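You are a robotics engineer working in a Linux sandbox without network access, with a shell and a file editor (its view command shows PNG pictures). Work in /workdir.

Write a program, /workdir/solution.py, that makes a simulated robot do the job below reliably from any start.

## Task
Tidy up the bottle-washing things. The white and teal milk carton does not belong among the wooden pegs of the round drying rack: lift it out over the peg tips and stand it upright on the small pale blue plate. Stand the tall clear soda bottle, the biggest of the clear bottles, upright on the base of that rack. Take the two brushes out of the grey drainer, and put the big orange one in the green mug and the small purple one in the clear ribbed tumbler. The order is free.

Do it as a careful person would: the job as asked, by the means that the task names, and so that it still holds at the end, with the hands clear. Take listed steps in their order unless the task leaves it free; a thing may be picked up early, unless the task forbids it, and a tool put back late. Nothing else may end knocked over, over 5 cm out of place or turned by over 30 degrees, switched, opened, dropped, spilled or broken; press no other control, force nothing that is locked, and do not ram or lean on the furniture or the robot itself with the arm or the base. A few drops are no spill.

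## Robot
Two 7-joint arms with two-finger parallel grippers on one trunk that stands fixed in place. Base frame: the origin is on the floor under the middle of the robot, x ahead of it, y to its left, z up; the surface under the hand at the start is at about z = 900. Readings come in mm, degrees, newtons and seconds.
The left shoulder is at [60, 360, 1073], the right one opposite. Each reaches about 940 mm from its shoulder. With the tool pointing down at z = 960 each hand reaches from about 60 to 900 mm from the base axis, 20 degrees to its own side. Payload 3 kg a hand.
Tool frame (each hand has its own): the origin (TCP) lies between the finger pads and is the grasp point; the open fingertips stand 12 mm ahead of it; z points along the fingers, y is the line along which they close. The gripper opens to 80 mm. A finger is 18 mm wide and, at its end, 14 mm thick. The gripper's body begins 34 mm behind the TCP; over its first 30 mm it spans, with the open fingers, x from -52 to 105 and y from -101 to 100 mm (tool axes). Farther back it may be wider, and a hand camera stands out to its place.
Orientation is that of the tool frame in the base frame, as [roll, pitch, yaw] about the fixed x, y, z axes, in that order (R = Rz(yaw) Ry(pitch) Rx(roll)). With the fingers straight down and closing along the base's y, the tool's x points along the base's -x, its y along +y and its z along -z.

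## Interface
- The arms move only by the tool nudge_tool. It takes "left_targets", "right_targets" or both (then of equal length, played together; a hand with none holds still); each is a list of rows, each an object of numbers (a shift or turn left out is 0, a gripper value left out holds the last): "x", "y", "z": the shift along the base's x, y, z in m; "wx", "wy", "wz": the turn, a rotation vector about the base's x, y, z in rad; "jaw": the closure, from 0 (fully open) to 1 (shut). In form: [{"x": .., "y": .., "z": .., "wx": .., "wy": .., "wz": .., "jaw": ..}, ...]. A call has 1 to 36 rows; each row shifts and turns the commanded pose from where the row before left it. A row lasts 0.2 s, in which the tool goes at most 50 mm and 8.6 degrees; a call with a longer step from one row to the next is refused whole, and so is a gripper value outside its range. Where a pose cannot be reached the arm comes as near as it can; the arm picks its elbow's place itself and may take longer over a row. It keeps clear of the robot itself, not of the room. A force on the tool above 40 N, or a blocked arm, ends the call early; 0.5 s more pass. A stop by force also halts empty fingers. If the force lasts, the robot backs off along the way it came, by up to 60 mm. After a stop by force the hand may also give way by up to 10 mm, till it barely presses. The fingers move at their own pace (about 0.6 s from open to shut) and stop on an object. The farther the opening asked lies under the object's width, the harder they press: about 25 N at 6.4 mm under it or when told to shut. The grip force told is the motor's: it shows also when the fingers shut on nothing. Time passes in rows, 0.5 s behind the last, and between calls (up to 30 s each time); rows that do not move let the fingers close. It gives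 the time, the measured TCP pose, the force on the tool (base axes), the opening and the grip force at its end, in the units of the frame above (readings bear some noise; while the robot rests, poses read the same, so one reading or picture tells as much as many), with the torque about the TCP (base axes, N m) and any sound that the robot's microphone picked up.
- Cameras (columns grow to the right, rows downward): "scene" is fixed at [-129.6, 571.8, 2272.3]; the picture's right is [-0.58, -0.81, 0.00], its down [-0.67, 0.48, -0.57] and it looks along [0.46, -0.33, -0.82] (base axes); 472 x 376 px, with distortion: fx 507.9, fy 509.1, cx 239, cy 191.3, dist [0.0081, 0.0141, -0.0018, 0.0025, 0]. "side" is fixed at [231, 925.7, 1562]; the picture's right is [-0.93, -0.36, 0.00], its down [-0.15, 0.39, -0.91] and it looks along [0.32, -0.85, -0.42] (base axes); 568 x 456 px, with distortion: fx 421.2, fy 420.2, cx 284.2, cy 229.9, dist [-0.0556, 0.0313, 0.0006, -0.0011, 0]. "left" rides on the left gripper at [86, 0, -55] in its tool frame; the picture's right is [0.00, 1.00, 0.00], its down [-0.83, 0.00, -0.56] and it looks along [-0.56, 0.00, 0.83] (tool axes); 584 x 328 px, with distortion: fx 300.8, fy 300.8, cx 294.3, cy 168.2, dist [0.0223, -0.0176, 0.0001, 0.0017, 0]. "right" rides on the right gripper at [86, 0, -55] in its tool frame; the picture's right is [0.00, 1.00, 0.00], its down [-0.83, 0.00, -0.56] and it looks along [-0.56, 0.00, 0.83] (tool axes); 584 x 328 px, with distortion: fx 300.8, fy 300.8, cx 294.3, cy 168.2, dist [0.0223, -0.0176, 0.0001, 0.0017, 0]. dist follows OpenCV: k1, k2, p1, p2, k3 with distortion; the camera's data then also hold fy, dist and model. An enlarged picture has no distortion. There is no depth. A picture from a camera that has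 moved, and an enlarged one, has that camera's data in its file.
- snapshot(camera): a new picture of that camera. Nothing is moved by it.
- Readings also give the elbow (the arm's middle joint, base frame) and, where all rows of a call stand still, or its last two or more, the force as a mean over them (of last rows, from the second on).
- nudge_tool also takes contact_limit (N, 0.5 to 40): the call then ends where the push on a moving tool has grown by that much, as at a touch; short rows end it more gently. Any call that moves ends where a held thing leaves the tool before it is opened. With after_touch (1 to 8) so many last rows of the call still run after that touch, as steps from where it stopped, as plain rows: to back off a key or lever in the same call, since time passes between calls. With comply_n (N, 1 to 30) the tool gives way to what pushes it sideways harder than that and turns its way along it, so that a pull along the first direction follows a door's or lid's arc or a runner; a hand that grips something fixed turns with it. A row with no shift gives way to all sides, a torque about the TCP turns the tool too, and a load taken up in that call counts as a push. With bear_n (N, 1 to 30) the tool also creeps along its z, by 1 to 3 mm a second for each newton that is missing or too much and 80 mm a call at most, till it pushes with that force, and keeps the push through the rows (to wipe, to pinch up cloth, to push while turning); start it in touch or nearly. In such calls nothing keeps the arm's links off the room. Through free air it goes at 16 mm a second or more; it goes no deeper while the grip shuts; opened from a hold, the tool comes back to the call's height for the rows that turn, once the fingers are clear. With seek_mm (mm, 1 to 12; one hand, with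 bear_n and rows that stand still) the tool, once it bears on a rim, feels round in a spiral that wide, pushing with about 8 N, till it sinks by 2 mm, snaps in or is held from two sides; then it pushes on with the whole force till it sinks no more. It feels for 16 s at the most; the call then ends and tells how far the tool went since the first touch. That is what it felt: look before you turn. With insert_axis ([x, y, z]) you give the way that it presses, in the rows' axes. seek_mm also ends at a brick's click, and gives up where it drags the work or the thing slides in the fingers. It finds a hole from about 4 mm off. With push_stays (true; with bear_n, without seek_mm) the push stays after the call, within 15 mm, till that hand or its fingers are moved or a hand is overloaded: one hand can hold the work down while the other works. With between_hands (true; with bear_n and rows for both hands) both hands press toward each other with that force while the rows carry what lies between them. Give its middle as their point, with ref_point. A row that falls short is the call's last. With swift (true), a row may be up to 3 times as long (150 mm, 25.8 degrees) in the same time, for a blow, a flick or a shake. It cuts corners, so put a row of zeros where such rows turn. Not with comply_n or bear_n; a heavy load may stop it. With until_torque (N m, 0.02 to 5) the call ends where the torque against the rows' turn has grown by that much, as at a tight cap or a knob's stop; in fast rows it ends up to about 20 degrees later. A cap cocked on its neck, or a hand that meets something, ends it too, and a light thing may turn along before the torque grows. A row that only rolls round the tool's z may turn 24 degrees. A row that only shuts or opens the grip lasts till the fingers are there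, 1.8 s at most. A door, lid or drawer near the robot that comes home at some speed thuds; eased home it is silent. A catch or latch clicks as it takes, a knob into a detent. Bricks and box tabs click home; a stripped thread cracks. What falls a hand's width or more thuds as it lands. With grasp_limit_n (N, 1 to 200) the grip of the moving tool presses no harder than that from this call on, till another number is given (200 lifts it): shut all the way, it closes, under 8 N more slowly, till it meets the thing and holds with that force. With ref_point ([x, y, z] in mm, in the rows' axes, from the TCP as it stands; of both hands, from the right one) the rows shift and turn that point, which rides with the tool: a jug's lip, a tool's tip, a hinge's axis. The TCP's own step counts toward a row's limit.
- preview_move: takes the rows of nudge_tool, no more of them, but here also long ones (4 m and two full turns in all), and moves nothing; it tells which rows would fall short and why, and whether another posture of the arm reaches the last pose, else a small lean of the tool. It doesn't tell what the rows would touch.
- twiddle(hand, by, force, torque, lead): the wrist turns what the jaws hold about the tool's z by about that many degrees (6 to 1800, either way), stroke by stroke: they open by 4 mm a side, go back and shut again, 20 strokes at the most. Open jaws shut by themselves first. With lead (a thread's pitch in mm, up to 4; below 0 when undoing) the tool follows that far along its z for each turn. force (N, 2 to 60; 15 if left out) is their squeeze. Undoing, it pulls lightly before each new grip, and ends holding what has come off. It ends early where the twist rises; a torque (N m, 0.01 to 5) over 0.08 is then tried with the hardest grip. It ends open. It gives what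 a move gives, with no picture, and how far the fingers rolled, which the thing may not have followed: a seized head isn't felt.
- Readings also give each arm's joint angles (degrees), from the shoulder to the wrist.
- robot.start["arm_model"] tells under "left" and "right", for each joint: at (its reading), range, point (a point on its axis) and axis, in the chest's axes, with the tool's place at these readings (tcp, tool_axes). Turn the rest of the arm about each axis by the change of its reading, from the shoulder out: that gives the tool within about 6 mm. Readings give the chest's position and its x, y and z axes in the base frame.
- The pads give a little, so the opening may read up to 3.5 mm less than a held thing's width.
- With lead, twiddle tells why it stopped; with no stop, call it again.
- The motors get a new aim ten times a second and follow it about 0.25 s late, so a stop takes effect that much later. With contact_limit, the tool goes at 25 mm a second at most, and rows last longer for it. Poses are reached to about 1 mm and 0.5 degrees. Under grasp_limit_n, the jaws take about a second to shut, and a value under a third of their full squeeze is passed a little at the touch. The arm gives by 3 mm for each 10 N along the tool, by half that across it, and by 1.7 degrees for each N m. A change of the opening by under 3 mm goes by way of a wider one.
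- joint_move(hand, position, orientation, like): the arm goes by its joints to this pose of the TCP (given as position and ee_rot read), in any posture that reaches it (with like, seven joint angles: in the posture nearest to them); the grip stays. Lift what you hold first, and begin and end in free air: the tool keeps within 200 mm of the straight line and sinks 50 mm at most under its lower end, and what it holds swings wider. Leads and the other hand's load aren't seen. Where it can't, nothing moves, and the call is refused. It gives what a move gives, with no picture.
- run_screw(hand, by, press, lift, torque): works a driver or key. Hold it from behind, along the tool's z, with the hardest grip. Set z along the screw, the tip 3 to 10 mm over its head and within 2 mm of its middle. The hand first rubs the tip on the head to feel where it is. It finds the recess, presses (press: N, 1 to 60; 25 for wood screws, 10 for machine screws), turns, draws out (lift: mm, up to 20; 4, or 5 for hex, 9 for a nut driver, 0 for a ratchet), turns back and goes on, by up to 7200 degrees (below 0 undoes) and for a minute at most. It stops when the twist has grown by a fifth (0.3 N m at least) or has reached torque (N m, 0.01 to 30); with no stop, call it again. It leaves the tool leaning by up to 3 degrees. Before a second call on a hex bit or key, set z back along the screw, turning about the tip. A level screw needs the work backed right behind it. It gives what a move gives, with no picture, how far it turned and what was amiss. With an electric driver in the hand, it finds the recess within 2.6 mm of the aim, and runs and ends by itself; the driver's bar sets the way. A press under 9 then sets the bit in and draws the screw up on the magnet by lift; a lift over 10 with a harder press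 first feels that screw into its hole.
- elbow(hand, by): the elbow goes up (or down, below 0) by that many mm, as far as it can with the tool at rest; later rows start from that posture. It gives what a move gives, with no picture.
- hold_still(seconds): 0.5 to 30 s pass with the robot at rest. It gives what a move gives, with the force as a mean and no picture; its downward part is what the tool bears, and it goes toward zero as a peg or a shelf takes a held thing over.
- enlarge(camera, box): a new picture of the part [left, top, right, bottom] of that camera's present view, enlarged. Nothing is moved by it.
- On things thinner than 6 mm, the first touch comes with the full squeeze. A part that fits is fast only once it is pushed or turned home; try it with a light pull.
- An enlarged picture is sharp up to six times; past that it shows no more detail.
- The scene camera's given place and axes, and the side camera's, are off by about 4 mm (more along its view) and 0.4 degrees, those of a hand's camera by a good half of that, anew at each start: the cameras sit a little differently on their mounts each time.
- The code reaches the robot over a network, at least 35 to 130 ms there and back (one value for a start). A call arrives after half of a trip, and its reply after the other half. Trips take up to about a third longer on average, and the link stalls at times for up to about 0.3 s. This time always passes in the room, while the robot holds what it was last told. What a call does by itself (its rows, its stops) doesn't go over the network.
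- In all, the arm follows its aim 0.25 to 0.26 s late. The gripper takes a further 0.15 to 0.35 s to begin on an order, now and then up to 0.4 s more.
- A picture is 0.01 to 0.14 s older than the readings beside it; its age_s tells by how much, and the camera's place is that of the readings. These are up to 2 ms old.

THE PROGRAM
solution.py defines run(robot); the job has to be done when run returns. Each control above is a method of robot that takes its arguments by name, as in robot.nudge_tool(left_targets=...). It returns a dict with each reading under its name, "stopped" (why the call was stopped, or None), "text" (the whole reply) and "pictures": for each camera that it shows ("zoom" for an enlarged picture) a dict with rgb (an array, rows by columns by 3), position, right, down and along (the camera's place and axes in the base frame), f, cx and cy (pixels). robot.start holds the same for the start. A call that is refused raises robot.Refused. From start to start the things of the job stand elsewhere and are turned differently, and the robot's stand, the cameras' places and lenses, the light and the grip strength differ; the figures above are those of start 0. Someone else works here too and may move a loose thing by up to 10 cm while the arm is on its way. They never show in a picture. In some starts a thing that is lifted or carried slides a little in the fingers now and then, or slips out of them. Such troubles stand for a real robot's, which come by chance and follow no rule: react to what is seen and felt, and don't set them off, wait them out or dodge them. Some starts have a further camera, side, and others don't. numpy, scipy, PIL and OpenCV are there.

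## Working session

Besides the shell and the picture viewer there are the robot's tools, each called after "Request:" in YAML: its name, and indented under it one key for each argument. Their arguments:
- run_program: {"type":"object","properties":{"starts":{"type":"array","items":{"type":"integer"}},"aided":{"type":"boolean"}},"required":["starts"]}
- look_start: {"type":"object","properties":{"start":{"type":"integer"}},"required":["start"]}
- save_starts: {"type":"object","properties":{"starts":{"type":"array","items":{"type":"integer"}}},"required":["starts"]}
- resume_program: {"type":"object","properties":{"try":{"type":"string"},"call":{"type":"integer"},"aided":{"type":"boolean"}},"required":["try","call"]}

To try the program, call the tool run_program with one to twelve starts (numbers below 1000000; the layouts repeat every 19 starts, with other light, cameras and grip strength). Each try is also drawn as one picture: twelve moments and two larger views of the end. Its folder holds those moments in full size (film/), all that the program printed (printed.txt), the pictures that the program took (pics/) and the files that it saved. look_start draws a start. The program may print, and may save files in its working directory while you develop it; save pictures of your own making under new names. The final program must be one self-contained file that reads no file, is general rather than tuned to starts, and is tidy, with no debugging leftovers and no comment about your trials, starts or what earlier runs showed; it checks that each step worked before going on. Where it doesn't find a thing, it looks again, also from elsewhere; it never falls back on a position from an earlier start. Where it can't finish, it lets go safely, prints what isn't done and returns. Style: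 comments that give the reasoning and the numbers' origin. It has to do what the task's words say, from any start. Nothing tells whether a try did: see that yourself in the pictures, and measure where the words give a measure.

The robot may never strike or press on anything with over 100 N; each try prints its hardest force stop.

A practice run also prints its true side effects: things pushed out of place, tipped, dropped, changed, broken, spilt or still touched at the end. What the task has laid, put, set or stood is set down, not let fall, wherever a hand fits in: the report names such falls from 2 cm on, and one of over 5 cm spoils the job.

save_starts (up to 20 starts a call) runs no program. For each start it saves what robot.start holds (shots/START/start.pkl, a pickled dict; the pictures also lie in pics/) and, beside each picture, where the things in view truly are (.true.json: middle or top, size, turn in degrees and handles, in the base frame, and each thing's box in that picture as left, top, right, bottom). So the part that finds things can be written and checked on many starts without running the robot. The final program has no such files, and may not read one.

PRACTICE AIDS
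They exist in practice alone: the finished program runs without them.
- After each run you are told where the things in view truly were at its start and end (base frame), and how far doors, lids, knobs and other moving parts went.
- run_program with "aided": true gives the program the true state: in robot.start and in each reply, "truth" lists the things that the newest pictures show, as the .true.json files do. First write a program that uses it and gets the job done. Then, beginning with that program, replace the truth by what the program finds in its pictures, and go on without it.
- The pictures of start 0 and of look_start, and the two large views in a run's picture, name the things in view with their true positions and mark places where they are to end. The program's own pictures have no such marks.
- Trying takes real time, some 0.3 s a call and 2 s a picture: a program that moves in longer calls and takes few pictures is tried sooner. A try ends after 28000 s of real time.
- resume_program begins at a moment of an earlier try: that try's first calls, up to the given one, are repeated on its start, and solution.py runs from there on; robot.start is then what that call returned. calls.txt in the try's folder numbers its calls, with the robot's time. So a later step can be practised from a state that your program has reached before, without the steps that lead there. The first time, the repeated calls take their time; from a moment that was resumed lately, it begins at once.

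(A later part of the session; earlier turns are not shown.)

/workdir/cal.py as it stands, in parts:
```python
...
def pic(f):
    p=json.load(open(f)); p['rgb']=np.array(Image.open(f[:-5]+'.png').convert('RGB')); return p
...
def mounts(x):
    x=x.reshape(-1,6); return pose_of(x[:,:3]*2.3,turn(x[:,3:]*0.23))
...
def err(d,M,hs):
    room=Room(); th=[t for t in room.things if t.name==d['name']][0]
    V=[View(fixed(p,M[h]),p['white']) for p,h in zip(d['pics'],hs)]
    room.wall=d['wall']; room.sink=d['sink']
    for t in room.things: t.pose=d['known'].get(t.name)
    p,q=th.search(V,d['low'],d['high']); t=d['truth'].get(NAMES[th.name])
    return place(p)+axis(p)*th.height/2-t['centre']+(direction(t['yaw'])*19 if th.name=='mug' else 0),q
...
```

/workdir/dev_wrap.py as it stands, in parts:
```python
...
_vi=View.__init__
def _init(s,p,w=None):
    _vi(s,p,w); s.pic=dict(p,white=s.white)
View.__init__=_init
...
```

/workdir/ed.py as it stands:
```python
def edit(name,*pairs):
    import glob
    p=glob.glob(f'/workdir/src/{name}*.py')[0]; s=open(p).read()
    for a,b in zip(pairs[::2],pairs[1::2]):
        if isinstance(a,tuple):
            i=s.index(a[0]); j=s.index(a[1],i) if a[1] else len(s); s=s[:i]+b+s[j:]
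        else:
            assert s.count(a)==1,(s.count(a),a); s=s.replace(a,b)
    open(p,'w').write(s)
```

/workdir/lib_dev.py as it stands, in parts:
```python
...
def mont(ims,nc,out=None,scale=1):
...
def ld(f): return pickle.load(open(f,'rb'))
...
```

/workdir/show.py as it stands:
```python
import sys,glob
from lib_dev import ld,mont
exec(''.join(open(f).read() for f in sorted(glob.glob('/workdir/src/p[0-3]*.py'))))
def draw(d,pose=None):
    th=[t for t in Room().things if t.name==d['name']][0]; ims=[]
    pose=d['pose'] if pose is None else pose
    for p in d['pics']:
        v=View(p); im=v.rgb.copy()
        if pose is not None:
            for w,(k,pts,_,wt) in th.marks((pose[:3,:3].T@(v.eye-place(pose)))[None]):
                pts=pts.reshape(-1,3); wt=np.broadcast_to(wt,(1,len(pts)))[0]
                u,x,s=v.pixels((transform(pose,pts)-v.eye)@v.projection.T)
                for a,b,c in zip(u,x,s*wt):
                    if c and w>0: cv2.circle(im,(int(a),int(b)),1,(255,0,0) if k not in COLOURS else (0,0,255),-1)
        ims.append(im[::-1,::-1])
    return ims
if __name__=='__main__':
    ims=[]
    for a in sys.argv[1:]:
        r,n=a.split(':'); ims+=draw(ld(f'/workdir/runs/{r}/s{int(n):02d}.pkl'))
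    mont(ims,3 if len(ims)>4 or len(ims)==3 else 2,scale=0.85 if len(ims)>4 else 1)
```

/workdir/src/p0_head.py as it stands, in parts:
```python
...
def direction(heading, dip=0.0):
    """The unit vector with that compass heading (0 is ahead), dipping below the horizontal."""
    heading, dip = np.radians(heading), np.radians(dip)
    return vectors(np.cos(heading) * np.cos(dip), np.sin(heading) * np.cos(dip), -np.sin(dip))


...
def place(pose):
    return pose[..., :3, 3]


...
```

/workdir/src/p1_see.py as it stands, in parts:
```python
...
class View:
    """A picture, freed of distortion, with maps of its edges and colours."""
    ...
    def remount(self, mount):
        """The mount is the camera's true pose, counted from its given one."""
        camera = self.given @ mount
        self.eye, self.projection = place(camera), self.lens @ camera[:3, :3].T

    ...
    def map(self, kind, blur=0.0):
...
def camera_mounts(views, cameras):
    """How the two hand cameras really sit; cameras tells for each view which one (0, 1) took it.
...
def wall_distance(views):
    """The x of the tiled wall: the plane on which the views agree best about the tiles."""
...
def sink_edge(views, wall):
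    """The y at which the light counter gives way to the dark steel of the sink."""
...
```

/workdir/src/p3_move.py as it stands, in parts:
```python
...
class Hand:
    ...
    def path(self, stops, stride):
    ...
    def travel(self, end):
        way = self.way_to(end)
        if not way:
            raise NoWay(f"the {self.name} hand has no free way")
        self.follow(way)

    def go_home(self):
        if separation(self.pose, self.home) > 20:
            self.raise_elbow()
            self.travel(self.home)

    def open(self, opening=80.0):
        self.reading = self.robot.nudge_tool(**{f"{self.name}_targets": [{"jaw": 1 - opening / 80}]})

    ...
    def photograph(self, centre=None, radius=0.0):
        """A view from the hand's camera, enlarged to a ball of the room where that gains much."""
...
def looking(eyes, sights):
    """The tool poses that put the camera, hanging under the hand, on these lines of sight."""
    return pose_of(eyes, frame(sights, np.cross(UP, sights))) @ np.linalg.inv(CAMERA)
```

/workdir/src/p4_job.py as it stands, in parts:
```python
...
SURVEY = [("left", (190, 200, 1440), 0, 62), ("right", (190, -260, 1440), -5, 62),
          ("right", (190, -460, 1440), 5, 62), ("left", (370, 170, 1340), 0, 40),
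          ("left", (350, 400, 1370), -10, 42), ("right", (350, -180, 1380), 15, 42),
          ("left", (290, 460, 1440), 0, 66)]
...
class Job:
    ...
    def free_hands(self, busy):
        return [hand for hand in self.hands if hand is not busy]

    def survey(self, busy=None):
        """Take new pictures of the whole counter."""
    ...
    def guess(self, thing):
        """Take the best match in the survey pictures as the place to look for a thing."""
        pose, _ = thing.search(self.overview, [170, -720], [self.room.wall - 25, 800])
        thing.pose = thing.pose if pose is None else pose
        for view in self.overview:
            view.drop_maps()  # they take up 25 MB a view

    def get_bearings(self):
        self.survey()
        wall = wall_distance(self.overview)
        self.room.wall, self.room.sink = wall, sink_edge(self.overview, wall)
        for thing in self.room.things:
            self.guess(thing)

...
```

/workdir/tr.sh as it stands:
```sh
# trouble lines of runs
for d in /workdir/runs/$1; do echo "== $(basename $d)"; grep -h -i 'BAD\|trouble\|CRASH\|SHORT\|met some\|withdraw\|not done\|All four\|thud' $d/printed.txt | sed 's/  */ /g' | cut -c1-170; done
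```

Request:
run_program:
  starts: [5,302,306,310,209,305,301]
  aided: true

```text
start 5: the program ran to its end; ended at 8 s after 7 calls; force stops 0; side effects: none; picture: runs/026_start5/film.png
truly, at the start (base frame, mm): milk carton middle [500.0, -200.0, 1017.0], turned -37.0 degrees; dessert plate middle [413.0, 119.0, 909.0], turned -111.0 degrees; soda bottle middle [424.0, -562.0, 1012.0], turned -42.0 degrees; bottle drying rack middle [500.0, -200.0, 1000.0], turned -90.0 degrees; bottle brush middle [784.0, 325.0, 1020.0], turned -90.0 degrees; green plastic mug middle [792.0, -87.0, 959.0], turned 90.0 degrees; teat brush middle [764.0, 340.0, 990.0], turned -90.0 degrees; ribbed tumbler middle [696.0, 43.0, 968.0], turned 29.0 degrees; dish soap bottle pump middle [817.0, 178.0, 1164.0], slid to -0.0 (shut 0.0, open 14.0); blue baby bottle teat middle [580.0, -445.0, 1061.0], turned -90.0 degrees
truly, at the end (base frame, mm): milk carton middle [500.0, -200.0, 1017.0], turned -37.0 degrees; dessert plate middle [413.0, 119.0, 909.0], turned -111.0 degrees; soda bottle middle [424.0, -562.0, 1012.0], turned -42.0 degrees; bottle drying rack middle [500.0, -200.0, 1000.0], turned -90.0 degrees; bottle brush middle [784.0, 325.0, 1020.0], turned -90.0 degrees; green plastic mug middle [792.0, -87.0, 959.0], turned 90.0 degrees; teat brush middle [764.0, 340.0, 990.0], turned -90.0 degrees; ribbed tumbler middle [696.0, 43.0, 968.0], turned 29.0 degrees; blue baby bottle teat middle [580.0, -445.0, 1061.0], turned -90.0 degrees; pink baby bottle teat middle [575.0, -535.0, 1061.0], turned -90.0 degrees
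truly, parts that move: dish soap bottle pump slides from 0 (shut) to 14 (open) mm: -0 at the start, -0 to -0 on the way, -0 at the end

start 302: the program ran to its end; ended at 8 s after 7 calls; force stops 0; side effects: none; picture: runs/026_start302/film.png
truly, at the start (base frame, mm): milk carton middle [500.0, -100.0, 1017.0], turned -37.0 degrees; dessert plate middle [411.0, 121.0, 909.0], turned -109.0 degrees; soda bottle middle [391.0, -300.0, 1012.0], turned 127.0 degrees; bottle drying rack middle [500.0, -100.0, 1000.0], turned -90.0 degrees; bottle brush middle [784.0, 425.0, 1020.0], turned -90.0 degrees; green plastic mug middle [792.0, 12.0, 959.0], turned 90.0 degrees; teat brush middle [764.0, 440.0, 990.0], turned -90.0 degrees; ribbed tumbler middle [684.0, 88.0, 968.0], turned -66.0 degrees; blue baby bottle teat middle [580.0, -345.0, 1061.0], turned -90.0 degrees; dish soap bottle pump middle [817.0, 278.0, 1164.0], slid to -0.0 (shut 0.0, open 14.0); pink baby bottle teat middle [575.0, -435.0, 1061.0], turned -90.0 degrees
truly, at the end (base frame, mm): milk carton middle [500.0, -100.0, 1017.0], turned -37.0 degrees; dessert plate middle [411.0, 121.0, 909.0], turned -109.0 degrees; soda bottle middle [391.0, -300.0, 1012.0], turned 127.0 degrees; bottle drying rack middle [500.0, -100.0, 1000.0], turned -90.0 degrees; bottle brush middle [784.0, 425.0, 1020.0], turned -90.0 degrees; green plastic mug middle [792.0, 12.0, 959.0], turned 90.0 degrees; teat brush middle [764.0, 440.0, 990.0], turned -90.0 degrees; ribbed tumbler middle [684.0, 88.0, 968.0], turned -66.0 degrees; pink baby bottle teat middle [575.0, -435.0, 1061.0], turned -90.0 degrees; blue baby bottle teat middle [580.0, -345.0, 1061.0], turned -90.0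 degrees; steam steriliser lid middle [684.0, -620.0, 1152.0], turned to -0.0 degrees (shut 0.0, open 88.0)
truly, parts that move: dish soap bottle pump slides from 0 (shut) to 14 (open) mm: -0 at the start, -0 to -0 on the way, -0 at the end; steam steriliser lid turns from 0 (shut) to 88 (open) degrees: -0 at the start, -0 to -0 on the way, -0 at the end

start 306: the program ran to its end; ended at 9 s after 8 calls; force stops 0; side effects: none; picture: runs/026_start306/film.png
truly, at the start (base frame, mm): milk carton middle [600.0, -150.0, 1017.0], turned -37.0 degrees; dessert plate middle [463.0, 118.0, 909.0], turned -156.0 degrees; soda bottle middle [501.0, -377.0, 1012.0], turned -73.0 degrees; bottle drying rack middle [600.0, -150.0, 1000.0], turned -90.0 degrees; bottle brush middle [884.0, 375.0, 1020.0], turned -90.0 degrees; green plastic mug middle [892.0, -37.0, 959.0], turned 90.0 degrees; teat brush middle [864.0, 390.0, 990.0], turned -90.0 degrees; ribbed tumbler middle [758.0, -82.0, 968.0], turned 77.0 degrees; dish soap bottle pump middle [917.0, 228.0, 1164.0], slid to -0.0 (shut 0.0, open 14.0)
truly, at the end (base frame, mm): milk carton middle [600.0, -150.0, 1017.0], turned -37.0 degrees; dessert plate middle [463.0, 118.0, 909.0], turned -156.0 degrees; soda bottle middle [501.0, -377.0, 1012.0], turned -73.0 degrees; bottle drying rack middle [600.0, -150.0, 1000.0], turned -90.0 degrees; bottle brush middle [884.0, 375.0, 1020.0], turned -90.0 degrees; green plastic mug middle [892.0, -37.0, 959.0], turned 90.0 degrees; teat brush middle [864.0, 390.0, 990.0], turned -90.0 degrees; ribbed tumbler middle [758.0, -82.0, 968.0], turned 77.0 degrees
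truly, parts that move: dish soap bottle pump slides from 0 (shut) to 14 (open) mm: -0 at the start, -0 to -0 on the way, -0 at the end

start 310: the program ran to its end; ended at 8 s after 7 calls; force stops 0; side effects: none; picture: runs/026_start310/film.png
truly, at the start (base frame, mm): milk carton middle [550.0, -150.0, 1017.0], turned -37.0 degrees; dessert plate middle [420.0, 156.0, 909.0], turned 74.0 degrees; soda bottle middle [385.0, -477.0, 1012.0], turned -127.0 degrees; bottle drying rack middle [550.0, -150.0, 1000.0], turned -90.0 degrees; bottle brush middle [834.0, 375.0, 1020.0], turned -90.0 degrees; green plastic mug middle [842.0, -37.0, 959.0], turned 90.0 degrees; teat brush middle [814.0, 390.0, 990.0], turned -90.0 degrees; ribbed tumbler middle [776.0, 90.0, 968.0], turned -47.0 degrees; blue baby bottle teat middle [630.0, -395.0, 1061.0], turned -90.0 degrees
truly, at the end (base frame, mm): milk carton middle [550.0, -150.0, 1017.0], turned -37.0 degrees; dessert plate middle [420.0, 156.0, 909.0], turned 74.0 degrees; soda bottle middle [385.0, -477.0, 1012.0], turned -127.0 degrees; bottle drying rack middle [550.0, -150.0, 1000.0], turned -90.0 degrees; bottle brush middle [834.0, 375.0, 1020.0], turned -90.0 degrees; green plastic mug middle [842.0, -37.0, 959.0], turned 90.0 degrees; teat brush middle [814.0, 390.0, 990.0], turned -90.0 degrees; ribbed tumbler middle [776.0, 90.0, 968.0], turned -47.0 degrees; pink baby bottle teat middle [625.0, -485.0, 1061.0], turned -90.0 degrees; blue baby bottle teat middle [630.0, -395.0, 1061.0], turned -90.0 degrees

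start 209: the program ran to its end; ended at 9 s after 8 calls; force stops 0; side effects: none; picture: runs/026_start209/film.png
truly, at the start (base frame, mm): milk carton middle [500.0, -100.0, 1017.0], turned -37.0 degrees; dessert plate middle [361.0, 142.0, 909.0], turned 83.0 degrees; soda bottle middle [404.0, -438.0, 1012.0], turned 84.0 degrees; bottle drying rack middle [500.0, -100.0, 1000.0], turned -90.0 degrees; bottle brush middle [784.0, 425.0, 1020.0], turned -90.0 degrees; green plastic mug middle [792.0, 13.0, 959.0], turned 90.0 degrees; teat brush middle [764.0, 440.0, 990.0], turned -90.0 degrees; ribbed tumbler middle [840.0, 77.0, 968.0], turned -90.0 degrees
truly, at the end (base frame, mm): milk carton middle [500.0, -100.0, 1017.0], turned -37.0 degrees; dessert plate middle [361.0, 142.0, 909.0], turned 83.0 degrees; soda bottle middle [404.0, -438.0, 1012.0], turned 84.0 degrees; bottle drying rack middle [500.0, -100.0, 1000.0], turned -90.0 degrees; bottle brush middle [784.0, 425.0, 1020.0], turned -90.0 degrees; green plastic mug middle [792.0, 13.0, 959.0], turned 90.0 degrees; teat brush middle [764.0, 440.0, 990.0], turned -90.0 degrees; ribbed tumbler middle [840.0, 77.0, 968.0], turned -90.0 degrees; pink baby bottle teat middle [575.0, -435.0, 1061.0], turned -90.0 degrees; blue baby bottle teat middle [580.0, -345.0, 1061.0], turned -90.0 degrees; steam steriliser lid middle [684.0, -620.0, 1152.0], turned to -0.0 degrees (shut 0.0, open 88.0)
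truly, parts that move: steam steriliser lid turns from 0 (shut) to 88 (open) degrees: -0 at the start, -0 to -0 on the way, -0 at the end

start 305: the program ran to its end; ended at 8 s after 7 calls; force stops 0; side effects: none; picture: runs/026_start305/film.png
truly, at the start (base frame, mm): milk carton middle [500.0, -100.0, 1017.0], turned -37.0 degrees; dessert plate middle [414.0, 244.0, 909.0], turned -63.0 degrees; soda bottle middle [279.0, -314.0, 1012.0], turned 171.0 degrees; bottle drying rack middle [500.0, -100.0, 1000.0], turned -90.0 degrees; bottle brush middle [784.0, 425.0, 1020.0], turned -90.0 degrees; green plastic mug middle [792.0, 13.0, 959.0], turned 90.0 degrees; teat brush middle [764.0, 440.0, 990.0], turned -90.0 degrees; ribbed tumbler middle [683.0, 21.0, 968.0], turned 143.0 degrees; dish soap bottle pump middle [817.0, 278.0, 1164.0], slid to -0.0 (shut 0.0, open 14.0)
truly, at the end (base frame, mm): milk carton middle [500.0, -100.0, 1017.0], turned -37.0 degrees; dessert plate middle [414.0, 244.0, 909.0], turned -63.0 degrees; soda bottle middle [279.0, -314.0, 1012.0], turned 171.0 degrees; bottle drying rack middle [500.0, -100.0, 1000.0], turned -90.0 degrees; bottle brush middle [784.0, 425.0, 1020.0], turned -90.0 degrees; green plastic mug middle [792.0, 13.0, 959.0], turned 90.0 degrees; teat brush middle [764.0, 440.0, 990.0], turned -90.0 degrees; ribbed tumbler middle [683.0, 21.0, 968.0], turned 143.0 degrees; pink baby bottle teat middle [575.0, -435.0, 1061.0], turned -90.0 degrees; blue baby bottle teat middle [580.0, -345.0, 1061.0], turned -90.0 degrees; steam steriliser lid middle [684.0, -620.0, 1152.0], turned to -0.0 degrees (shut 0.0, open 88.0)
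truly, parts that move: dish soap bottle pump slides from 0 (shut) to 14 (open) mm: -0 at the start, -0 to -0 on the way, -0 at the end; steam steriliser lid turns from 0 (shut) to 88 (open) degrees: -0 at the start, -0 to -0 on the way, -0 at the end

start 301: the program ran to its end; ended at 7 s after 7 calls; force stops 0; side effects: none; picture: runs/026_start301/film.png
truly, at the start (base frame, mm): milk carton middle [600.0, -100.0, 1017.0], turned -37.0 degrees; dessert plate middle [518.0, 272.0, 909.0], turned 11.0 degrees; soda bottle middle [386.0, -433.0, 1012.0], turned 149.0 degrees; bottle drying rack middle [600.0, -100.0, 1000.0], turned -90.0 degrees; bottle brush middle [884.0, 425.0, 1020.0], turned -90.0 degrees; green plastic mug middle [892.0, 13.0, 959.0], turned 90.0 degrees; teat brush middle [864.0, 440.0, 990.0], turned -90.0 degrees; ribbed tumbler middle [940.0, 77.0, 968.0], turned -90.0 degrees; blue baby bottle teat middle [680.0, -345.0, 1061.0], turned -90.0 degrees
truly, at the end (base frame, mm): milk carton middle [600.0, -100.0, 1017.0], turned -37.0 degrees; dessert plate middle [518.0, 272.0, 909.0], turned 11.0 degrees; soda bottle middle [386.0, -433.0, 1012.0], turned 149.0 degrees; bottle drying rack middle [600.0, -100.0, 1000.0], turned -90.0 degrees; bottle brush middle [884.0, 425.0, 1020.0], turned -90.0 degrees; green plastic mug middle [892.0, 13.0, 959.0], turned 90.0 degrees; teat brush middle [864.0, 440.0, 990.0], turned -90.0 degrees; ribbed tumbler middle [940.0, 77.0, 968.0], turned -90.0 degrees
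```

```bash
cd /workdir && grep -A30 CRASH runs/026_start5/printed.txt | grep Error; sed -i 's/^def _init(s,p,w=None):/def _init(s,p,w=None,m=np.eye(4)):/; s/_vi(s,p,w); s.pic=dict(p,white=s.white)/_vi(s,p,w,m); s.pic=dict(p,white=s.white,mount=m)/' dev_wrap.py solution.py; grep -n "_vi(s\|def _init" solution.py; sed -i "s/return \[View(p,p\['white'\] if 'white' in p else W\(.*\)) for p in d\['pics'\]\]/return [View(p,p['white'] if 'white' in p else W\1,p.get('mount',np.eye(4))) for p in d['pics']]/" ev.py; grep -n "return \[View" ev.py; sed -i "s/v=View(p); im/v=View(p,None,p.get('mount',np.eye(4))); im/" show.py
```

```text
TypeError: _init() takes from 2 to 3 positional arguments but 4 were given
1603:def _init(s,p,w=None,m=np.eye(4)):
1604:    _vi(s,p,w,m); s.pic=dict(p,white=s.white,mount=m)
30:    return [View(p,p['white'] if 'white' in p else W[int(M[np.abs(np.linalg.norm(M[:,1:]-p['position'],axis=1)-102).argmin(),0])],p.get('mount',np.eye(4))) for p in d['pics']]
```

Request:
run_program:
  starts: [5,302,306,310,209]
  aided: true

```text
start 5: the program ran to its end; ended at 162 s after 111 calls; force stops 0; side effects: none; picture: runs/027_start5/film.png
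truly, at the start (base frame, mm): milk carton middle [500.0, -200.0, 1017.0], turned -37.0 degrees; dessert plate middle [413.0, 119.0, 909.0], turned -111.0 degrees; soda bottle middle [424.0, -562.0, 1012.0], turned -42.0 degrees; bottle drying rack middle [500.0, -200.0, 1000.0], turned -90.0 degrees; bottle brush middle [784.0, 325.0, 1020.0], turned -90.0 degrees; green plastic mug middle [792.0, -87.0, 959.0], turned 90.0 degrees; teat brush middle [764.0, 340.0, 990.0], turned -90.0 degrees; ribbed tumbler middle [696.0, 43.0, 968.0], turned 29.0 degrees; dish soap bottle pump middle [817.0, 178.0, 1164.0], slid to -0.0 (shut 0.0, open 14.0); blue baby bottle teat middle [580.0, -445.0, 1061.0], turned -90.0 degrees
truly, at the end (base frame, mm): milk carton middle [500.0, -200.0, 1017.0], turned -37.0 degrees; dessert plate middle [413.0, 119.0, 909.0], turned -111.0 degrees; soda bottle middle [424.0, -562.0, 1012.0], turned -42.0 degrees; bottle drying rack middle [500.0, -200.0, 1000.0], turned -90.0 degrees; bottle brush middle [784.0, 325.0, 1020.0], turned -90.0 degrees; green plastic mug middle [792.0, -87.0, 959.0], turned 90.0 degrees; teat brush middle [764.0, 340.0, 990.0], turned -90.0 degrees; ribbed tumbler middle [696.0, 43.0, 968.0], turned 29.0 degrees; dish soap bottle pump middle [817.0, 178.0, 1164.0], slid to -0.0 (shut 0.0, open 14.0); yellow cloth middle [660.0, 198.0, 907.0], its own corners [[545.0, 287.0, 904.0], [547.0, 271.0, 913.0], [756.0, 294.0, 911.0], [755.0, 295.0, 905.0]], 53% lying open; cutlery drainer middle [759.0, 364.0, 964.0], turned -90.0 degrees; dish soap bottle middle [829.0, 178.0, 1018.0], turned -90.0 degrees
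truly, parts that move: dish soap bottle pump slides from 0 (shut) to 14 (open) mm: -0 at the start, -0 to -0 on the way, -0 at the end; kitchen tap spout turns from 0 (shut) to 75 (open) degrees: 0 at the start, 0 to 0 on the way, 0 at the end; bottle warmer dial turns from 0 (shut) to 110 (open) degrees: 0 at the start, 0 to 0 on the way, 0 at the end; steam steriliser lid turns from 0 (shut) to 88 (open) degrees: -0 at the start, -0 to -0 on the way, -0 at the end

start 302: the program ran to its end; ended at 165 s after 112 calls; force stops 0; side effects: none; picture: runs/027_start302/film.png
truly, at the start (base frame, mm): milk carton middle [500.0, -100.0, 1017.0], turned -37.0 degrees; dessert plate middle [411.0, 121.0, 909.0], turned -109.0 degrees; soda bottle middle [391.0, -300.0, 1012.0], turned 127.0 degrees; bottle drying rack middle [500.0, -100.0, 1000.0], turned -90.0 degrees; bottle brush middle [784.0, 425.0, 1020.0], turned -90.0 degrees; green plastic mug middle [792.0, 12.0, 959.0], turned 90.0 degrees; teat brush middle [764.0, 440.0, 990.0], turned -90.0 degrees; ribbed tumbler middle [684.0, 88.0, 968.0], turned -66.0 degrees; blue baby bottle teat middle [580.0, -345.0, 1061.0], turned -90.0 degrees; dish soap bottle pump middle [817.0, 278.0, 1164.0], slid to -0.0 (shut 0.0, open 14.0); pink baby bottle teat middle [575.0, -435.0, 1061.0], turned -90.0 degrees
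truly, at the end (base frame, mm): milk carton middle [500.0, -100.0, 1017.0], turned -37.0 degrees; dessert plate middle [411.0, 121.0, 909.0], turned -109.0 degrees; soda bottle middle [391.0, -300.0, 1012.0], turned 127.0 degrees; bottle drying rack middle [500.0, -100.0, 1000.0], turned -90.0 degrees; bottle brush middle [784.0, 425.0, 1020.0], turned -90.0 degrees; green plastic mug middle [792.0, 12.0, 959.0], turned 90.0 degrees; teat brush middle [764.0, 440.0, 990.0], turned -90.0 degrees; ribbed tumbler middle [684.0, 88.0, 968.0], turned -66.0 degrees; dish soap bottle pump middle [817.0, 278.0, 1164.0], slid to -0.0 (shut 0.0, open 14.0); yellow cloth middle [660.0, 298.0, 907.0], its own corners [[545.0, 387.0, 904.0], [547.0, 371.0, 913.0], [756.0, 393.0, 911.0], [755.0, 395.0, 905.0]], 53% lying open; cutlery drainer middle [759.0, 464.0, 964.0], turned -90.0 degrees; dish soap bottle middle [829.0, 278.0, 1018.0], turned -90.0 degrees; kitchen tap spout middle [717.0, 765.0, 1109.0], turned to 0.0 degrees (shut 0.0, open 75.0)
truly, parts that move: dish soap bottle pump slides from 0 (shut) to 14 (open) mm: -0 at the start, -0 to -0 on the way, -0 at the end; steam steriliser lid turns from 0 (shut) to 88 (open) degrees: -0 at the start, -0 to -0 on the way, -0 at the end; bottle warmer dial turns from 0 (shut) to 110 (open) degrees: 0 at the start, 0 to 0 on the way, 0 at the end; kitchen tap spout turns from 0 (shut) to 75 (open) degrees: 0 at the start, 0 to 0 on the way, 0 at the end

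start 306: the program ran to its end; ended at 165 s after 113 calls; force stops 0; side effects: none; picture: runs/027_start306/film.png
truly, at the start (base frame, mm): milk carton middle [600.0, -150.0, 1017.0], turned -37.0 degrees; dessert plate middle [463.0, 118.0, 909.0], turned -156.0 degrees; soda bottle middle [501.0, -377.0, 1012.0], turned -73.0 degrees; bottle drying rack middle [600.0, -150.0, 1000.0], turned -90.0 degrees; bottle brush middle [884.0, 375.0, 1020.0], turned -90.0 degrees; green plastic mug middle [892.0, -37.0, 959.0], turned 90.0 degrees; teat brush middle [864.0, 390.0, 990.0], turned -90.0 degrees; ribbed tumbler middle [758.0, -82.0, 968.0], turned 77.0 degrees; dish soap bottle pump middle [917.0, 228.0, 1164.0], slid to -0.0 (shut 0.0, open 14.0)
truly, at the end (base frame, mm): milk carton middle [600.0, -150.0, 1017.0], turned -37.0 degrees; dessert plate middle [463.0, 118.0, 909.0], turned -156.0 degrees; soda bottle middle [501.0, -377.0, 1012.0], turned -73.0 degrees; bottle drying rack middle [600.0, -150.0, 1000.0], turned -90.0 degrees; bottle brush middle [884.0, 375.0, 1020.0], turned -90.0 degrees; green plastic mug middle [892.0, -37.0, 959.0], turned 90.0 degrees; teat brush middle [864.0, 390.0, 990.0], turned -90.0 degrees; ribbed tumbler middle [758.0, -82.0, 968.0], turned 77.0 degrees; dish soap bottle pump middle [917.0, 228.0, 1164.0], slid to -0.0 (shut 0.0, open 14.0); yellow cloth middle [760.0, 248.0, 907.0], its own corners [[645.0, 337.0, 904.0], [647.0, 321.0, 913.0], [856.0, 344.0, 911.0], [855.0, 345.0, 905.0]], 53% lying open; cutlery drainer middle [859.0, 414.0, 964.0], turned -90.0 degrees; dish soap bottle middle [929.0, 228.0, 1018.0], turned -90.0 degrees; kitchen tap spout middle [817.0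, 716.0, 1109.0], turned to 0.0 degrees (shut 0.0, open 75.0)
truly, parts that move: dish soap bottle pump slides from 0 (shut) to 14 (open) mm: -0 at the start, -0 to -0 on the way, -0 at the end; bottle warmer dial turns from 0 (shut) to 110 (open) degrees: 0 at the start, 0 to 0 on the way, 0 at the end; steam steriliser lid turns from 0 (shut) to 88 (open) degrees: -0 at the start, -0 to -0 on the way, -0 at the end; kitchen tap spout turns from 0 (shut) to 75 (open) degrees: 0 at the start, 0 to 0 on the way, 0 at the end

start 310: the program ran to its end; ended at 157 s after 109 calls; force stops 0; side effects: none; picture: runs/027_start310/film.png
truly, at the start (base frame, mm): milk carton middle [550.0, -150.0, 1017.0], turned -37.0 degrees; dessert plate middle [420.0, 156.0, 909.0], turned 74.0 degrees; soda bottle middle [385.0, -477.0, 1012.0], turned -127.0 degrees; bottle drying rack middle [550.0, -150.0, 1000.0], turned -90.0 degrees; bottle brush middle [834.0, 375.0, 1020.0], turned -90.0 degrees; green plastic mug middle [842.0, -37.0, 959.0], turned 90.0 degrees; teat brush middle [814.0, 390.0, 990.0], turned -90.0 degrees; ribbed tumbler middle [776.0, 90.0, 968.0], turned -47.0 degrees; blue baby bottle teat middle [630.0, -395.0, 1061.0], turned -90.0 degrees
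truly, at the end (base frame, mm): milk carton middle [550.0, -150.0, 1017.0], turned -37.0 degrees; dessert plate middle [420.0, 156.0, 909.0], turned 74.0 degrees; soda bottle middle [385.0, -477.0, 1012.0], turned -127.0 degrees; bottle drying rack middle [550.0, -150.0, 1000.0], turned -90.0 degrees; bottle brush middle [834.0, 375.0, 1020.0], turned -90.0 degrees; green plastic mug middle [842.0, -37.0, 959.0], turned 90.0 degrees; teat brush middle [814.0, 390.0, 990.0], turned -90.0 degrees; ribbed tumbler middle [776.0, 90.0, 968.0], turned -47.0 degrees; dish soap bottle pump middle [867.0, 228.0, 1164.0], slid to -0.0 (shut 0.0, open 14.0); yellow cloth middle [710.0, 248.0, 907.0], its own corners [[595.0, 337.0, 904.0], [597.0, 321.0, 913.0], [806.0, 344.0, 911.0], [805.0, 345.0, 905.0]], 53% lying open; cutlery drainer middle [809.0, 414.0, 964.0], turned -90.0 degrees; dish soap bottle middle [879.0, 228.0, 1018.0], turned -90.0 degrees; kitchen tap spout middle [767.0, 716.0, 1109.0], turned to 0.0 degrees (shut 0.0, open 75.0)
truly, parts that move: dish soap bottle pump slides from 0 (shut) to 14 (open) mm: -0 at the start, -0 to -0 on the way, -0 at the end; bottle warmer dial turns from 0 (shut) to 110 (open) degrees: 0 at the start, 0 to 0 on the way, 0 at the end; steam steriliser lid turns from 0 (shut) to 88 (open) degrees: -0 at the start, -0 to -0 on the way, -0 at the end; kitchen tap spout turns from 0 (shut) to 75 (open) degrees: 0 at the start, 0 to 0 on the way, 0 at the end

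start 209: the program ran to its end; ended at 165 s after 112 calls; force stops 0; side effects: none; picture: runs/027_start209/film.png
truly, at the start (base frame, mm): milk carton middle [500.0, -100.0, 1017.0], turned -37.0 degrees; dessert plate middle [361.0, 142.0, 909.0], turned 83.0 degrees; soda bottle middle [404.0, -438.0, 1012.0], turned 84.0 degrees; bottle drying rack middle [500.0, -100.0, 1000.0], turned -90.0 degrees; bottle brush middle [784.0, 425.0, 1020.0], turned -90.0 degrees; green plastic mug middle [792.0, 13.0, 959.0], turned 90.0 degrees; teat brush middle [764.0, 440.0, 990.0], turned -90.0 degrees; ribbed tumbler middle [840.0, 77.0, 968.0], turned -90.0 degrees
truly, at the end (base frame, mm): milk carton middle [500.0, -100.0, 1017.0], turned -37.0 degrees; dessert plate middle [361.0, 142.0, 909.0], turned 83.0 degrees; soda bottle middle [404.0, -438.0, 1012.0], turned 84.0 degrees; bottle drying rack middle [500.0, -100.0, 1000.0], turned -90.0 degrees; bottle brush middle [784.0, 425.0, 1020.0], turned -90.0 degrees; green plastic mug middle [792.0, 13.0, 959.0], turned 90.0 degrees; teat brush middle [764.0, 440.0, 990.0], turned -90.0 degrees; ribbed tumbler middle [840.0, 77.0, 968.0], turned -90.0 degrees; dish soap bottle pump middle [817.0, 278.0, 1164.0], slid to -0.0 (shut 0.0, open 14.0); yellow cloth middle [660.0, 298.0, 907.0], its own corners [[545.0, 387.0, 904.0], [547.0, 371.0, 913.0], [756.0, 394.0, 911.0], [755.0, 395.0, 905.0]], 53% lying open; cutlery drainer middle [759.0, 464.0, 964.0], turned -90.0 degrees; dish soap bottle middle [829.0, 278.0, 1018.0], turned -90.0 degrees; kitchen tap spout middle [717.0, 766.0, 1109.0], turned to 0.0 degrees (shut 0.0, open 75.0)
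truly, parts that move: steam steriliser lid turns from 0 (shut) to 88 (open) degrees: -0 at the start, -0 to -0 on the way, -0 at the end; dish soap bottle pump slides from 0 (shut) to 14 (open) mm: -0 at the start, -0 to -0 on the way, -0 at the end; bottle warmer dial turns from 0 (shut) to 110 (open) degrees: 0 at the start, 0 to 0 on the way, 0 at the end; kitchen tap spout turns from 0 (shut) to 75 (open) degrees: 0 at the start, 0 to 0 on the way, 0 at the end
```

```bash
cd /workdir && cat > cal2.py <<'E'
from cal import *
SETS={'none':None,'survey':range(7),'all':range(17),'ab':[*range(7),7,8,12,13],'abc':[*range(7),7,8,9,12,13,14],'abd':[*range(7),7,8,10,12,13,15]}
def job(r):
    S,C=ld(r+'/cal.pkl'); V=[View(p) for p in S]; W=np.array([S[0]['white'],S[1]['white']])
    hand=lambda p:int(np.linalg.norm(W-p['white'],axis=1).argmin())
    D=[d for d in map(ld,sorted(glob.glob(r+'/s*.pkl'))) if d['kind']=='look' and 'brush' not in d['name']]
    out=r+'\n'
    for k,s in SETS.items():
        t=time.process_time()
        M=mounts(np.zeros(12)) if s is None else camera_mounts([V[i] for i in s],[C[i] for i in s]); t=time.process_time()-t
        R=[err(d,M,[hand(p) for p in d['pics']]) for d in D]; E=np.array([e[:2] for e,q in R])
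        out+='  %-7s %.1fs'%(k,t)+f' err {np.linalg.norm(E,axis=1).round(1)} mean {E.mean(0).round(1)} q {np.mean([q for e,q in R]):.3f} {place(M).ravel().round(1)}\n'
    return out
if __name__=='__main__':
    with Pool(2) as P: print(*P.map(job,sorted(glob.glob('runs/'+sys.argv[1]))),sep='')
E
python cal2.py '027*'; grep -h ' e [lr] ' runs/027*/printed.txt | wc -l; sh tr.sh '027*'; python - <<'E'
from lib_dev import *
S,C=ld('/workdir/runs/027_start302/cal.pkl'); mont([p['rgb'][::-1,::-1] for p in S[7:]],5,scale=0.5)
E
```

```text
runs/027_start209
  none    0.0s err [4.  2.5 4.7 3.1 3.7 2.3] mean [ 2.5 -1.1] q 0.547 [0. 0. 0. 0. 0. 0.]
  survey  1.0s err [3.5 2.4 3.9 2.2 3.7 2.5] mean [ 2.3 -0.8] q 0.607 [-0.2  0.5  2.9  0.2  1.5 -0.9]
  all     4.3s err [1.4 4.7 0.7 2.9 2.2 0.5] mean [ 0.3 -0.7] q 0.646 [-0.7 -1.6  4.5  0.6  2.1 -0.3]
  ab      2.1s err [0.6 5.8 0.5 2.4 1.4 0.5] mean [-1.2  0. ] q 0.647 [ 0.1 -0.3  4.6  1.3  1.8 -0.5]
  abc     2.4s err [1.1 4.8 0.6 2.8 1.8 0.1] mean [ 0.4 -0.5] q 0.647 [-0.2 -0.4  4.6  0.9  1.4 -0.5]
  abd     3.3s err [0.6 1.2 0.4 2.1 0.7 0.4] mean [-0.5 -0.4] q 0.650 [-0.3 -0.5  4.2  2.6  3.4 -0.5]
runs/027_start302
  none    0.0s err [ 1.6 10.   3.4  5.1  0.9  4.7] mean [-3.8  1.4] q 0.563 [0. 0. 0. 0. 0. 0.]
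  survey  1.3s err [2.2 0.8 1.9 2.3 1.  2.1] mean [-0.   0.8] q 0.611 [ 1.2  2.2  0.7  0.2 -0.6 -0.3]
  all     5.7s err [3.8 2.2 1.2 3.  0.8 1.4] mean [-1.9 -0.4] q 0.642 [-1.2  2.1 -0.3 -0.2  2.4 -2.3]
  ab      2.7s err [0.9 1.9 1.9 3.7 1.2 2.6] mean [-1.8 -0.4] q 0.627 [-1.2  1.5  1.3 -1.1  1.1 -0.6]
  abc     3.4s err [0.8 2.1 2.  4.  1.3 2.9] mean [-1.9 -0.6] q 0.619 [-1.2  1.2  1.4 -1.1  0.7 -0.6]
  abd     4.4s err [4.2 1.9 0.7 2.3 0.8 0.8] mean [-1.5 -0.4] q 0.644 [-1.3  2.7 -0.3 -1.   3.  -2.3]
runs/027_start306
  none    0.0s err [1.7 4.8 1.5 6.3 0.6 2.6] mean [-2.2 -0.6] q 0.557 [0. 0. 0. 0. 0. 0.]
  survey  1.3s err [2.4 5.3 2.8 7.  2.1 1.9] mean [-2.8 -1.7] q 0.607 [-1.2  0.9 -2.9  0.1 -1.2  0.6]
  all     7.5s err [0.5 4.9 0.9 2.4 0.9 1.7] mean [-1.4  0.7] q 0.616 [ 1.   0.4 -5.5  0.2  1.7  1.6]
  ab      3.5s err [1.4 6.6 3.1 6.7 2.3 3.5] mean [-3.7 -0.3] q 0.600 [-1.  -1.5 -4.3  0.3  0.7  2.3]
  abc     4.0s err [0.5 5.7 1.9 4.1 1.6 2.5] mean [-2.6  0.2] q 0.611 [-0.8 -0.8 -4.7 -0.   1.5  2. ]
  abd     5.4s err [0.4 5.1 1.4 3.  0.9 1.6] mean [-1.9  0.4] q 0.620 [ 0.2  0.3 -5.7  0.4  1.6  1.6]
runs/027_start310
  none    0.0s err [7.8 8.1 7.  9.6 6.6 6.6] mean [-4.8 -5.4] q 0.622 [0. 0. 0. 0. 0. 0.]
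  survey  1.4s err [2.4 4.1 2.5 4.7 2.6 2.4] mean [-1.7 -2.4] q 0.657 [ 1.1 -0.5  0.5  0.3  1.8 -0.2]
  all     7.6s err [1.2 3.6 1.  4.  1.4 0.9] mean [-0.2 -1.1] q 0.670 [ 1.8  0.5 -0.   1.7  1.3  0.8]
  ab      3.4s err [1.2 3.1 1.6 4.4 1.5 1.6] mean [-0.9 -1.2] q 0.677 [0.1 0.  0.3 2.4 1.9 1.1]
  abc     3.9s err [1.8 4.1 1.9 4.3 2.1 2.2] mean [-0.9 -2. ] q 0.682 [-0.9  0.4  0.3  1.4  2.3  0.6]
  abd     5.4s err [0.6 2.8 1.2 3.8 1.  1. ] mean [-0.7 -0.4] q 0.671 [ 1.9  0.5 -0.1  3.5  1.5  1.4]
runs/027_start5
  none    0.0s err [4.7 8.2 4.9 7.2 5.9 8.4] mean [-4.8 -2.9] q 0.596 [0. 0. 0. 0. 0. 0.]
  survey  1.1s err [1.9 6.  3.1 4.7 2.6 2.8] mean [-3.4 -0.2] q 0.663 [ 1.4 -2.4 -0.5 -0.9  1.7 -1. ]
  all     6.0s err [1.9 2.8 1.2 3.6 1.4 0.1] mean [-1.4 -0.8] q 0.676 [-0.4  0.2 -0.5 -2.1  1.9 -2.2]
  ab      3.1s err [1.3 2.9 1.5 3.7 1.7 0.2] mean [-1.6 -0.4] q 0.672 [-1.   0.2 -0.5 -1.3  1.9 -2.1]
  abc     3.6s err [2.1 3.6 2.  4.3 2.  0.9] mean [-1.9 -1.1] q 0.672 [-1.6  0.1 -0.4 -1.3  1.6 -2.2]
  abd     5.0s err [1.2 2.5 0.6 3.2 1.  0.4] mean [-1.1 -0.6] q 0.678 [ 0.3  0.2 -0.5 -3.   2.  -2. ]

22
== 027_start209
 look 15 orange brush 0.58 err [14 2 -5] tilt 37/38 2.0s BAD
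 look 16 purple brush 0.70 err [12 4 -3] tilt 37/35 1.6s BAD
== 027_start302
== 027_start306
 look 15 orange brush 0.61 err [15 -2 -8] tilt 35/38 1.8s BAD
== 027_start310
== 027_start5
```

View /workdir/v/m.png

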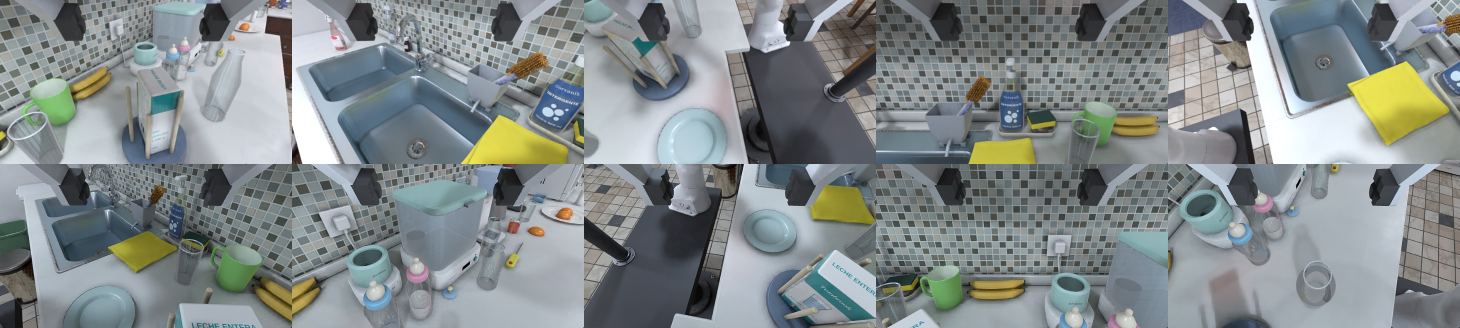

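```bash
cd /workdir && python - <<'E'
from ed import edit
edit('p4', '''STRAY = 130.0''', '''# These add the other headings, dips and distances that it takes to tell how the cameras sit.
ASKANCE = [("left", (380, 300, 1280), 45, 35), ("right", (380, -300, 1280), -45, 35),
           ("left", (380, 120, 1280), -55, 35), ("left", (380, 250, 1280), 0, 22),
           ("right", (380, -120, 1280), 55, 35), ("right", (380, -250, 1280), 0, 22)]
STRAY = 130.0''',
('''    def free_hands(self, busy):''', '''    def guess(self'''),
'''    def photograph(self, plan, busy=None):
        free = {hand.name: hand for hand in self.hands if hand is not busy}
        for hand in free.values():
            hand.go_home()
        views = []
        for name, eye, heading, dip in plan:
            if name in free:
                free[name].travel(looking(np.array(eye, float), direction(heading, dip)))
                views.append(free[name].photograph())
        return views

''',
('''    def get_bearings(self):''', '''        for thing in self.room.things:'''),
'''    def get_bearings(self):
        self.overview = self.photograph(SURVEY)
        wall = wall_distance(self.overview)
        self.room.wall, self.room.sink = wall, sink_edge(self.overview, wall)
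        views = self.overview + self.photograph(ASKANCE)
        cameras = [int(name == "right") for name, *_ in SURVEY + ASKANCE]
        self.hands[0].mount, self.hands[1].mount = camera_mounts(views, cameras)
        for view, camera in zip(views, cameras):
            view.remount(self.hands[camera].mount)
''',
'''                self.survey(busy)''', '''                self.overview = self.photograph(SURVEY, busy)''')
E
cat > cal3.py <<'E'
# stamp mounts into the pkl files of runs
from cal import *
import pickle
def job(r):
    if os.path.exists(r+'/cal.pkl'):
        S,C=ld(r+'/cal.pkl'); s=[*range(7),7,8,10,12,13,15]; S,C=[S[i] for i in s],[C[i] for i in s]
        W=np.array([S[0]['white'],S[1]['white']])
    else:
        fs=sorted(f for f in glob.glob(r+'/pics/*.json') if '/000_' not in f and 'true' not in f)[:7]
        S=[pic(f) for f in fs]; C=[int('right' in f) for f in fs]; W=np.array([View(S[0]).white,View(S[1]).white])
    hand=lambda p:int(np.linalg.norm(W-p['white'],axis=1).argmin())
    F=sorted(glob.glob(r+'/s*.pkl'))
    if len(S)==7:
        D={}
        for d in map(ld,F):
            if d['kind']=='look': D.setdefault(d['name'],d)
        L=[p for d in D.values() for p in d['pics']]; S=S+L; C=C+[hand(p) for p in L]
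    M=camera_mounts([View(p) for p in S],C)
    for f in F:
        d=ld(f)
        for p in d['pics']: p['mount']=M[hand(p)]
        pickle.dump(d,open(f,'wb'))
    return r[5:]
if __name__=='__main__':
    with Pool(2) as P: print(*P.map(job,sorted(r for a in sys.argv[1:] for r in glob.glob('runs/'+a))))
E
ls -d runs/020* | wc -l; python - <<'E'
from lib_dev import *
import glob
print(ld(sorted(glob.glob('/workdir/runs/020*/s12.pkl'))[0])['pics'][0].keys())
E
T=99 python ev.py '02[047]*' look:carton look:plate look:mug look:tumbler look:rack look:bottle; python cal3.py '027*' '024*' '020*'; T=6 python ev.py '02[047]*' look:carton look:plate look:mug look:tumbler look:rack look:bottle
```

```text
6
dict_keys(['position', 'right', 'down', 'along', 'f', 'cx', 'cy', 'fy', 'dist', 'model', 'age_s', 'rgb', 'white'])
look:carton 85 q min/med 0.54 0.64 worst view 0.12 bias [-1.8 -1.9 -0.6] err med/90/max [ 3.9 10.4 18.4] ang 0.2 88.6
    020_start11:12 q0.18/0.08 [  91 -304   13]; 020_start12:12 q0.22/0.17 [ 132 -164   71]; 020_start12:13 q0.28/-0.00 [-27  90  49]; 020_start12:15 q0.24/0.14 [-131  -10   49]; 020_start12:17 q0.27/0.11 [-94  20  49]; 020_start12:21 q0.22/0.08 [-97  65  49]; 020_start12:22 q0.28/0.09 [-50 117  49]; 020_start12:31 q0.25/0.03 [-50 -70  49];
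look:plate 67 q min/med 0.28 0.62 worst view 0.17 bias [-1.4 -3.  -2.4] err med/90/max [ 5.1 17.7 23.2] ang -3.6 21.0
    020_start16:17 q0.27/0.25 [189 163 -15];
look:mug 21 q min/med 0.57 0.66 worst view 0.53 bias [-2.1 -1.8  0. ] err med/90/max [ 3.9  6.7 10.5] ang 0.0 0.0
look:tumbler 21 q min/med 0.30 0.49 worst view 0.14 bias [-2.6 -2.  -0.5] err med/90/max [ 4.5  6.8 10.6] ang 0.0 0.0
look:rack 22 q min/med 0.52 0.62 worst view 0.43 bias [-2.  -1.1  0. ] err med/90/max [4.  6.6 7.8] ang 0.0 0.0
look:bottle 18 q min/med 0.37 0.44 worst view 0.27 bias [-2.8 -1.1  0.5] err med/90/max [ 3.   7.5 12.5] ang 0.0 0.0
020_start0 020_start11 020_start12 020_start14 020_start15 020_start16 024_start302 024_start304 024_start309 024_start310 027_start209 027_start302 027_start306 027_start310 027_start5
look:carton 85 q min/med 0.53 0.69 worst view 0.19 bias [-0.3 -0.5 -0.6] err med/90/max [ 1.4  4.  19. ] ang -1.1 7.0
    020_start0:12 q0.53/0.53 [  6 -15  -9]; 020_start11:12 q0.18/0.12 [ -88 -210   -9]; 020_start11:13 q0.61/0.41 [ 3  8 -4]; 020_start11:15 q0.66/0.19 [ 3 10 -4]; 020_start12:12 q0.22/0.17 [ 132 -161   71]; 020_start12:13 q0.23/0.03 [ -43 -387   49]; 020_start12:15 q0.24/0.15 [-132   -7   49]; 020_start12:17 q0.29/0.13 [-93  18  49];
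look:plate 67 q min/med 0.29 0.61 worst view 0.16 bias [-0.4 -2.1 -2.6] err med/90/max [ 2.9 19.6 23.8] ang -3.8 21.0
    020_start0:11 q0.40/0.31 [ 10  -5 -16]; 020_start15:13 q0.76/0.74 [-5 -2  0]; 020_start16:11 q0.29/0.24 [  4  -3 -15]; 020_start16:14 q0.29/0.27 [  7  -7 -15]; 020_start16:16 q0.31/0.30 [  5 -12 -15]; 020_start16:17 q0.30/0.29 [187 162 -15]; 020_start16:19 q0.32/0.28 [-15   1 -15]; 020_start16:21 q0.30/0.29 [ -2  66 -15];
look:mug 21 q min/med 0.63 0.72 worst view 0.59 bias [-0.1  0.3  0. ] err med/90/max [1.1 1.8 2.5] ang 0.0 0.0
look:tumbler 21 q min/med 0.50 0.63 worst view 0.35 bias [-0.1  0.2 -0.5] err med/90/max [1.1 1.6 1.9] ang 0.0 0.0
look:rack 22 q min/med 0.52 0.67 worst view 0.47 bias [-0.3 -0.1  0. ] err med/90/max [0.9 1.5 3.7] ang 0.0 0.0
look:bottle 18 q min/med 0.46 0.53 worst view 0.41 bias [-0.2 -0.3  0.5] err med/90/max [1.2 1.8 2.1] ang 0.0 0.0
```

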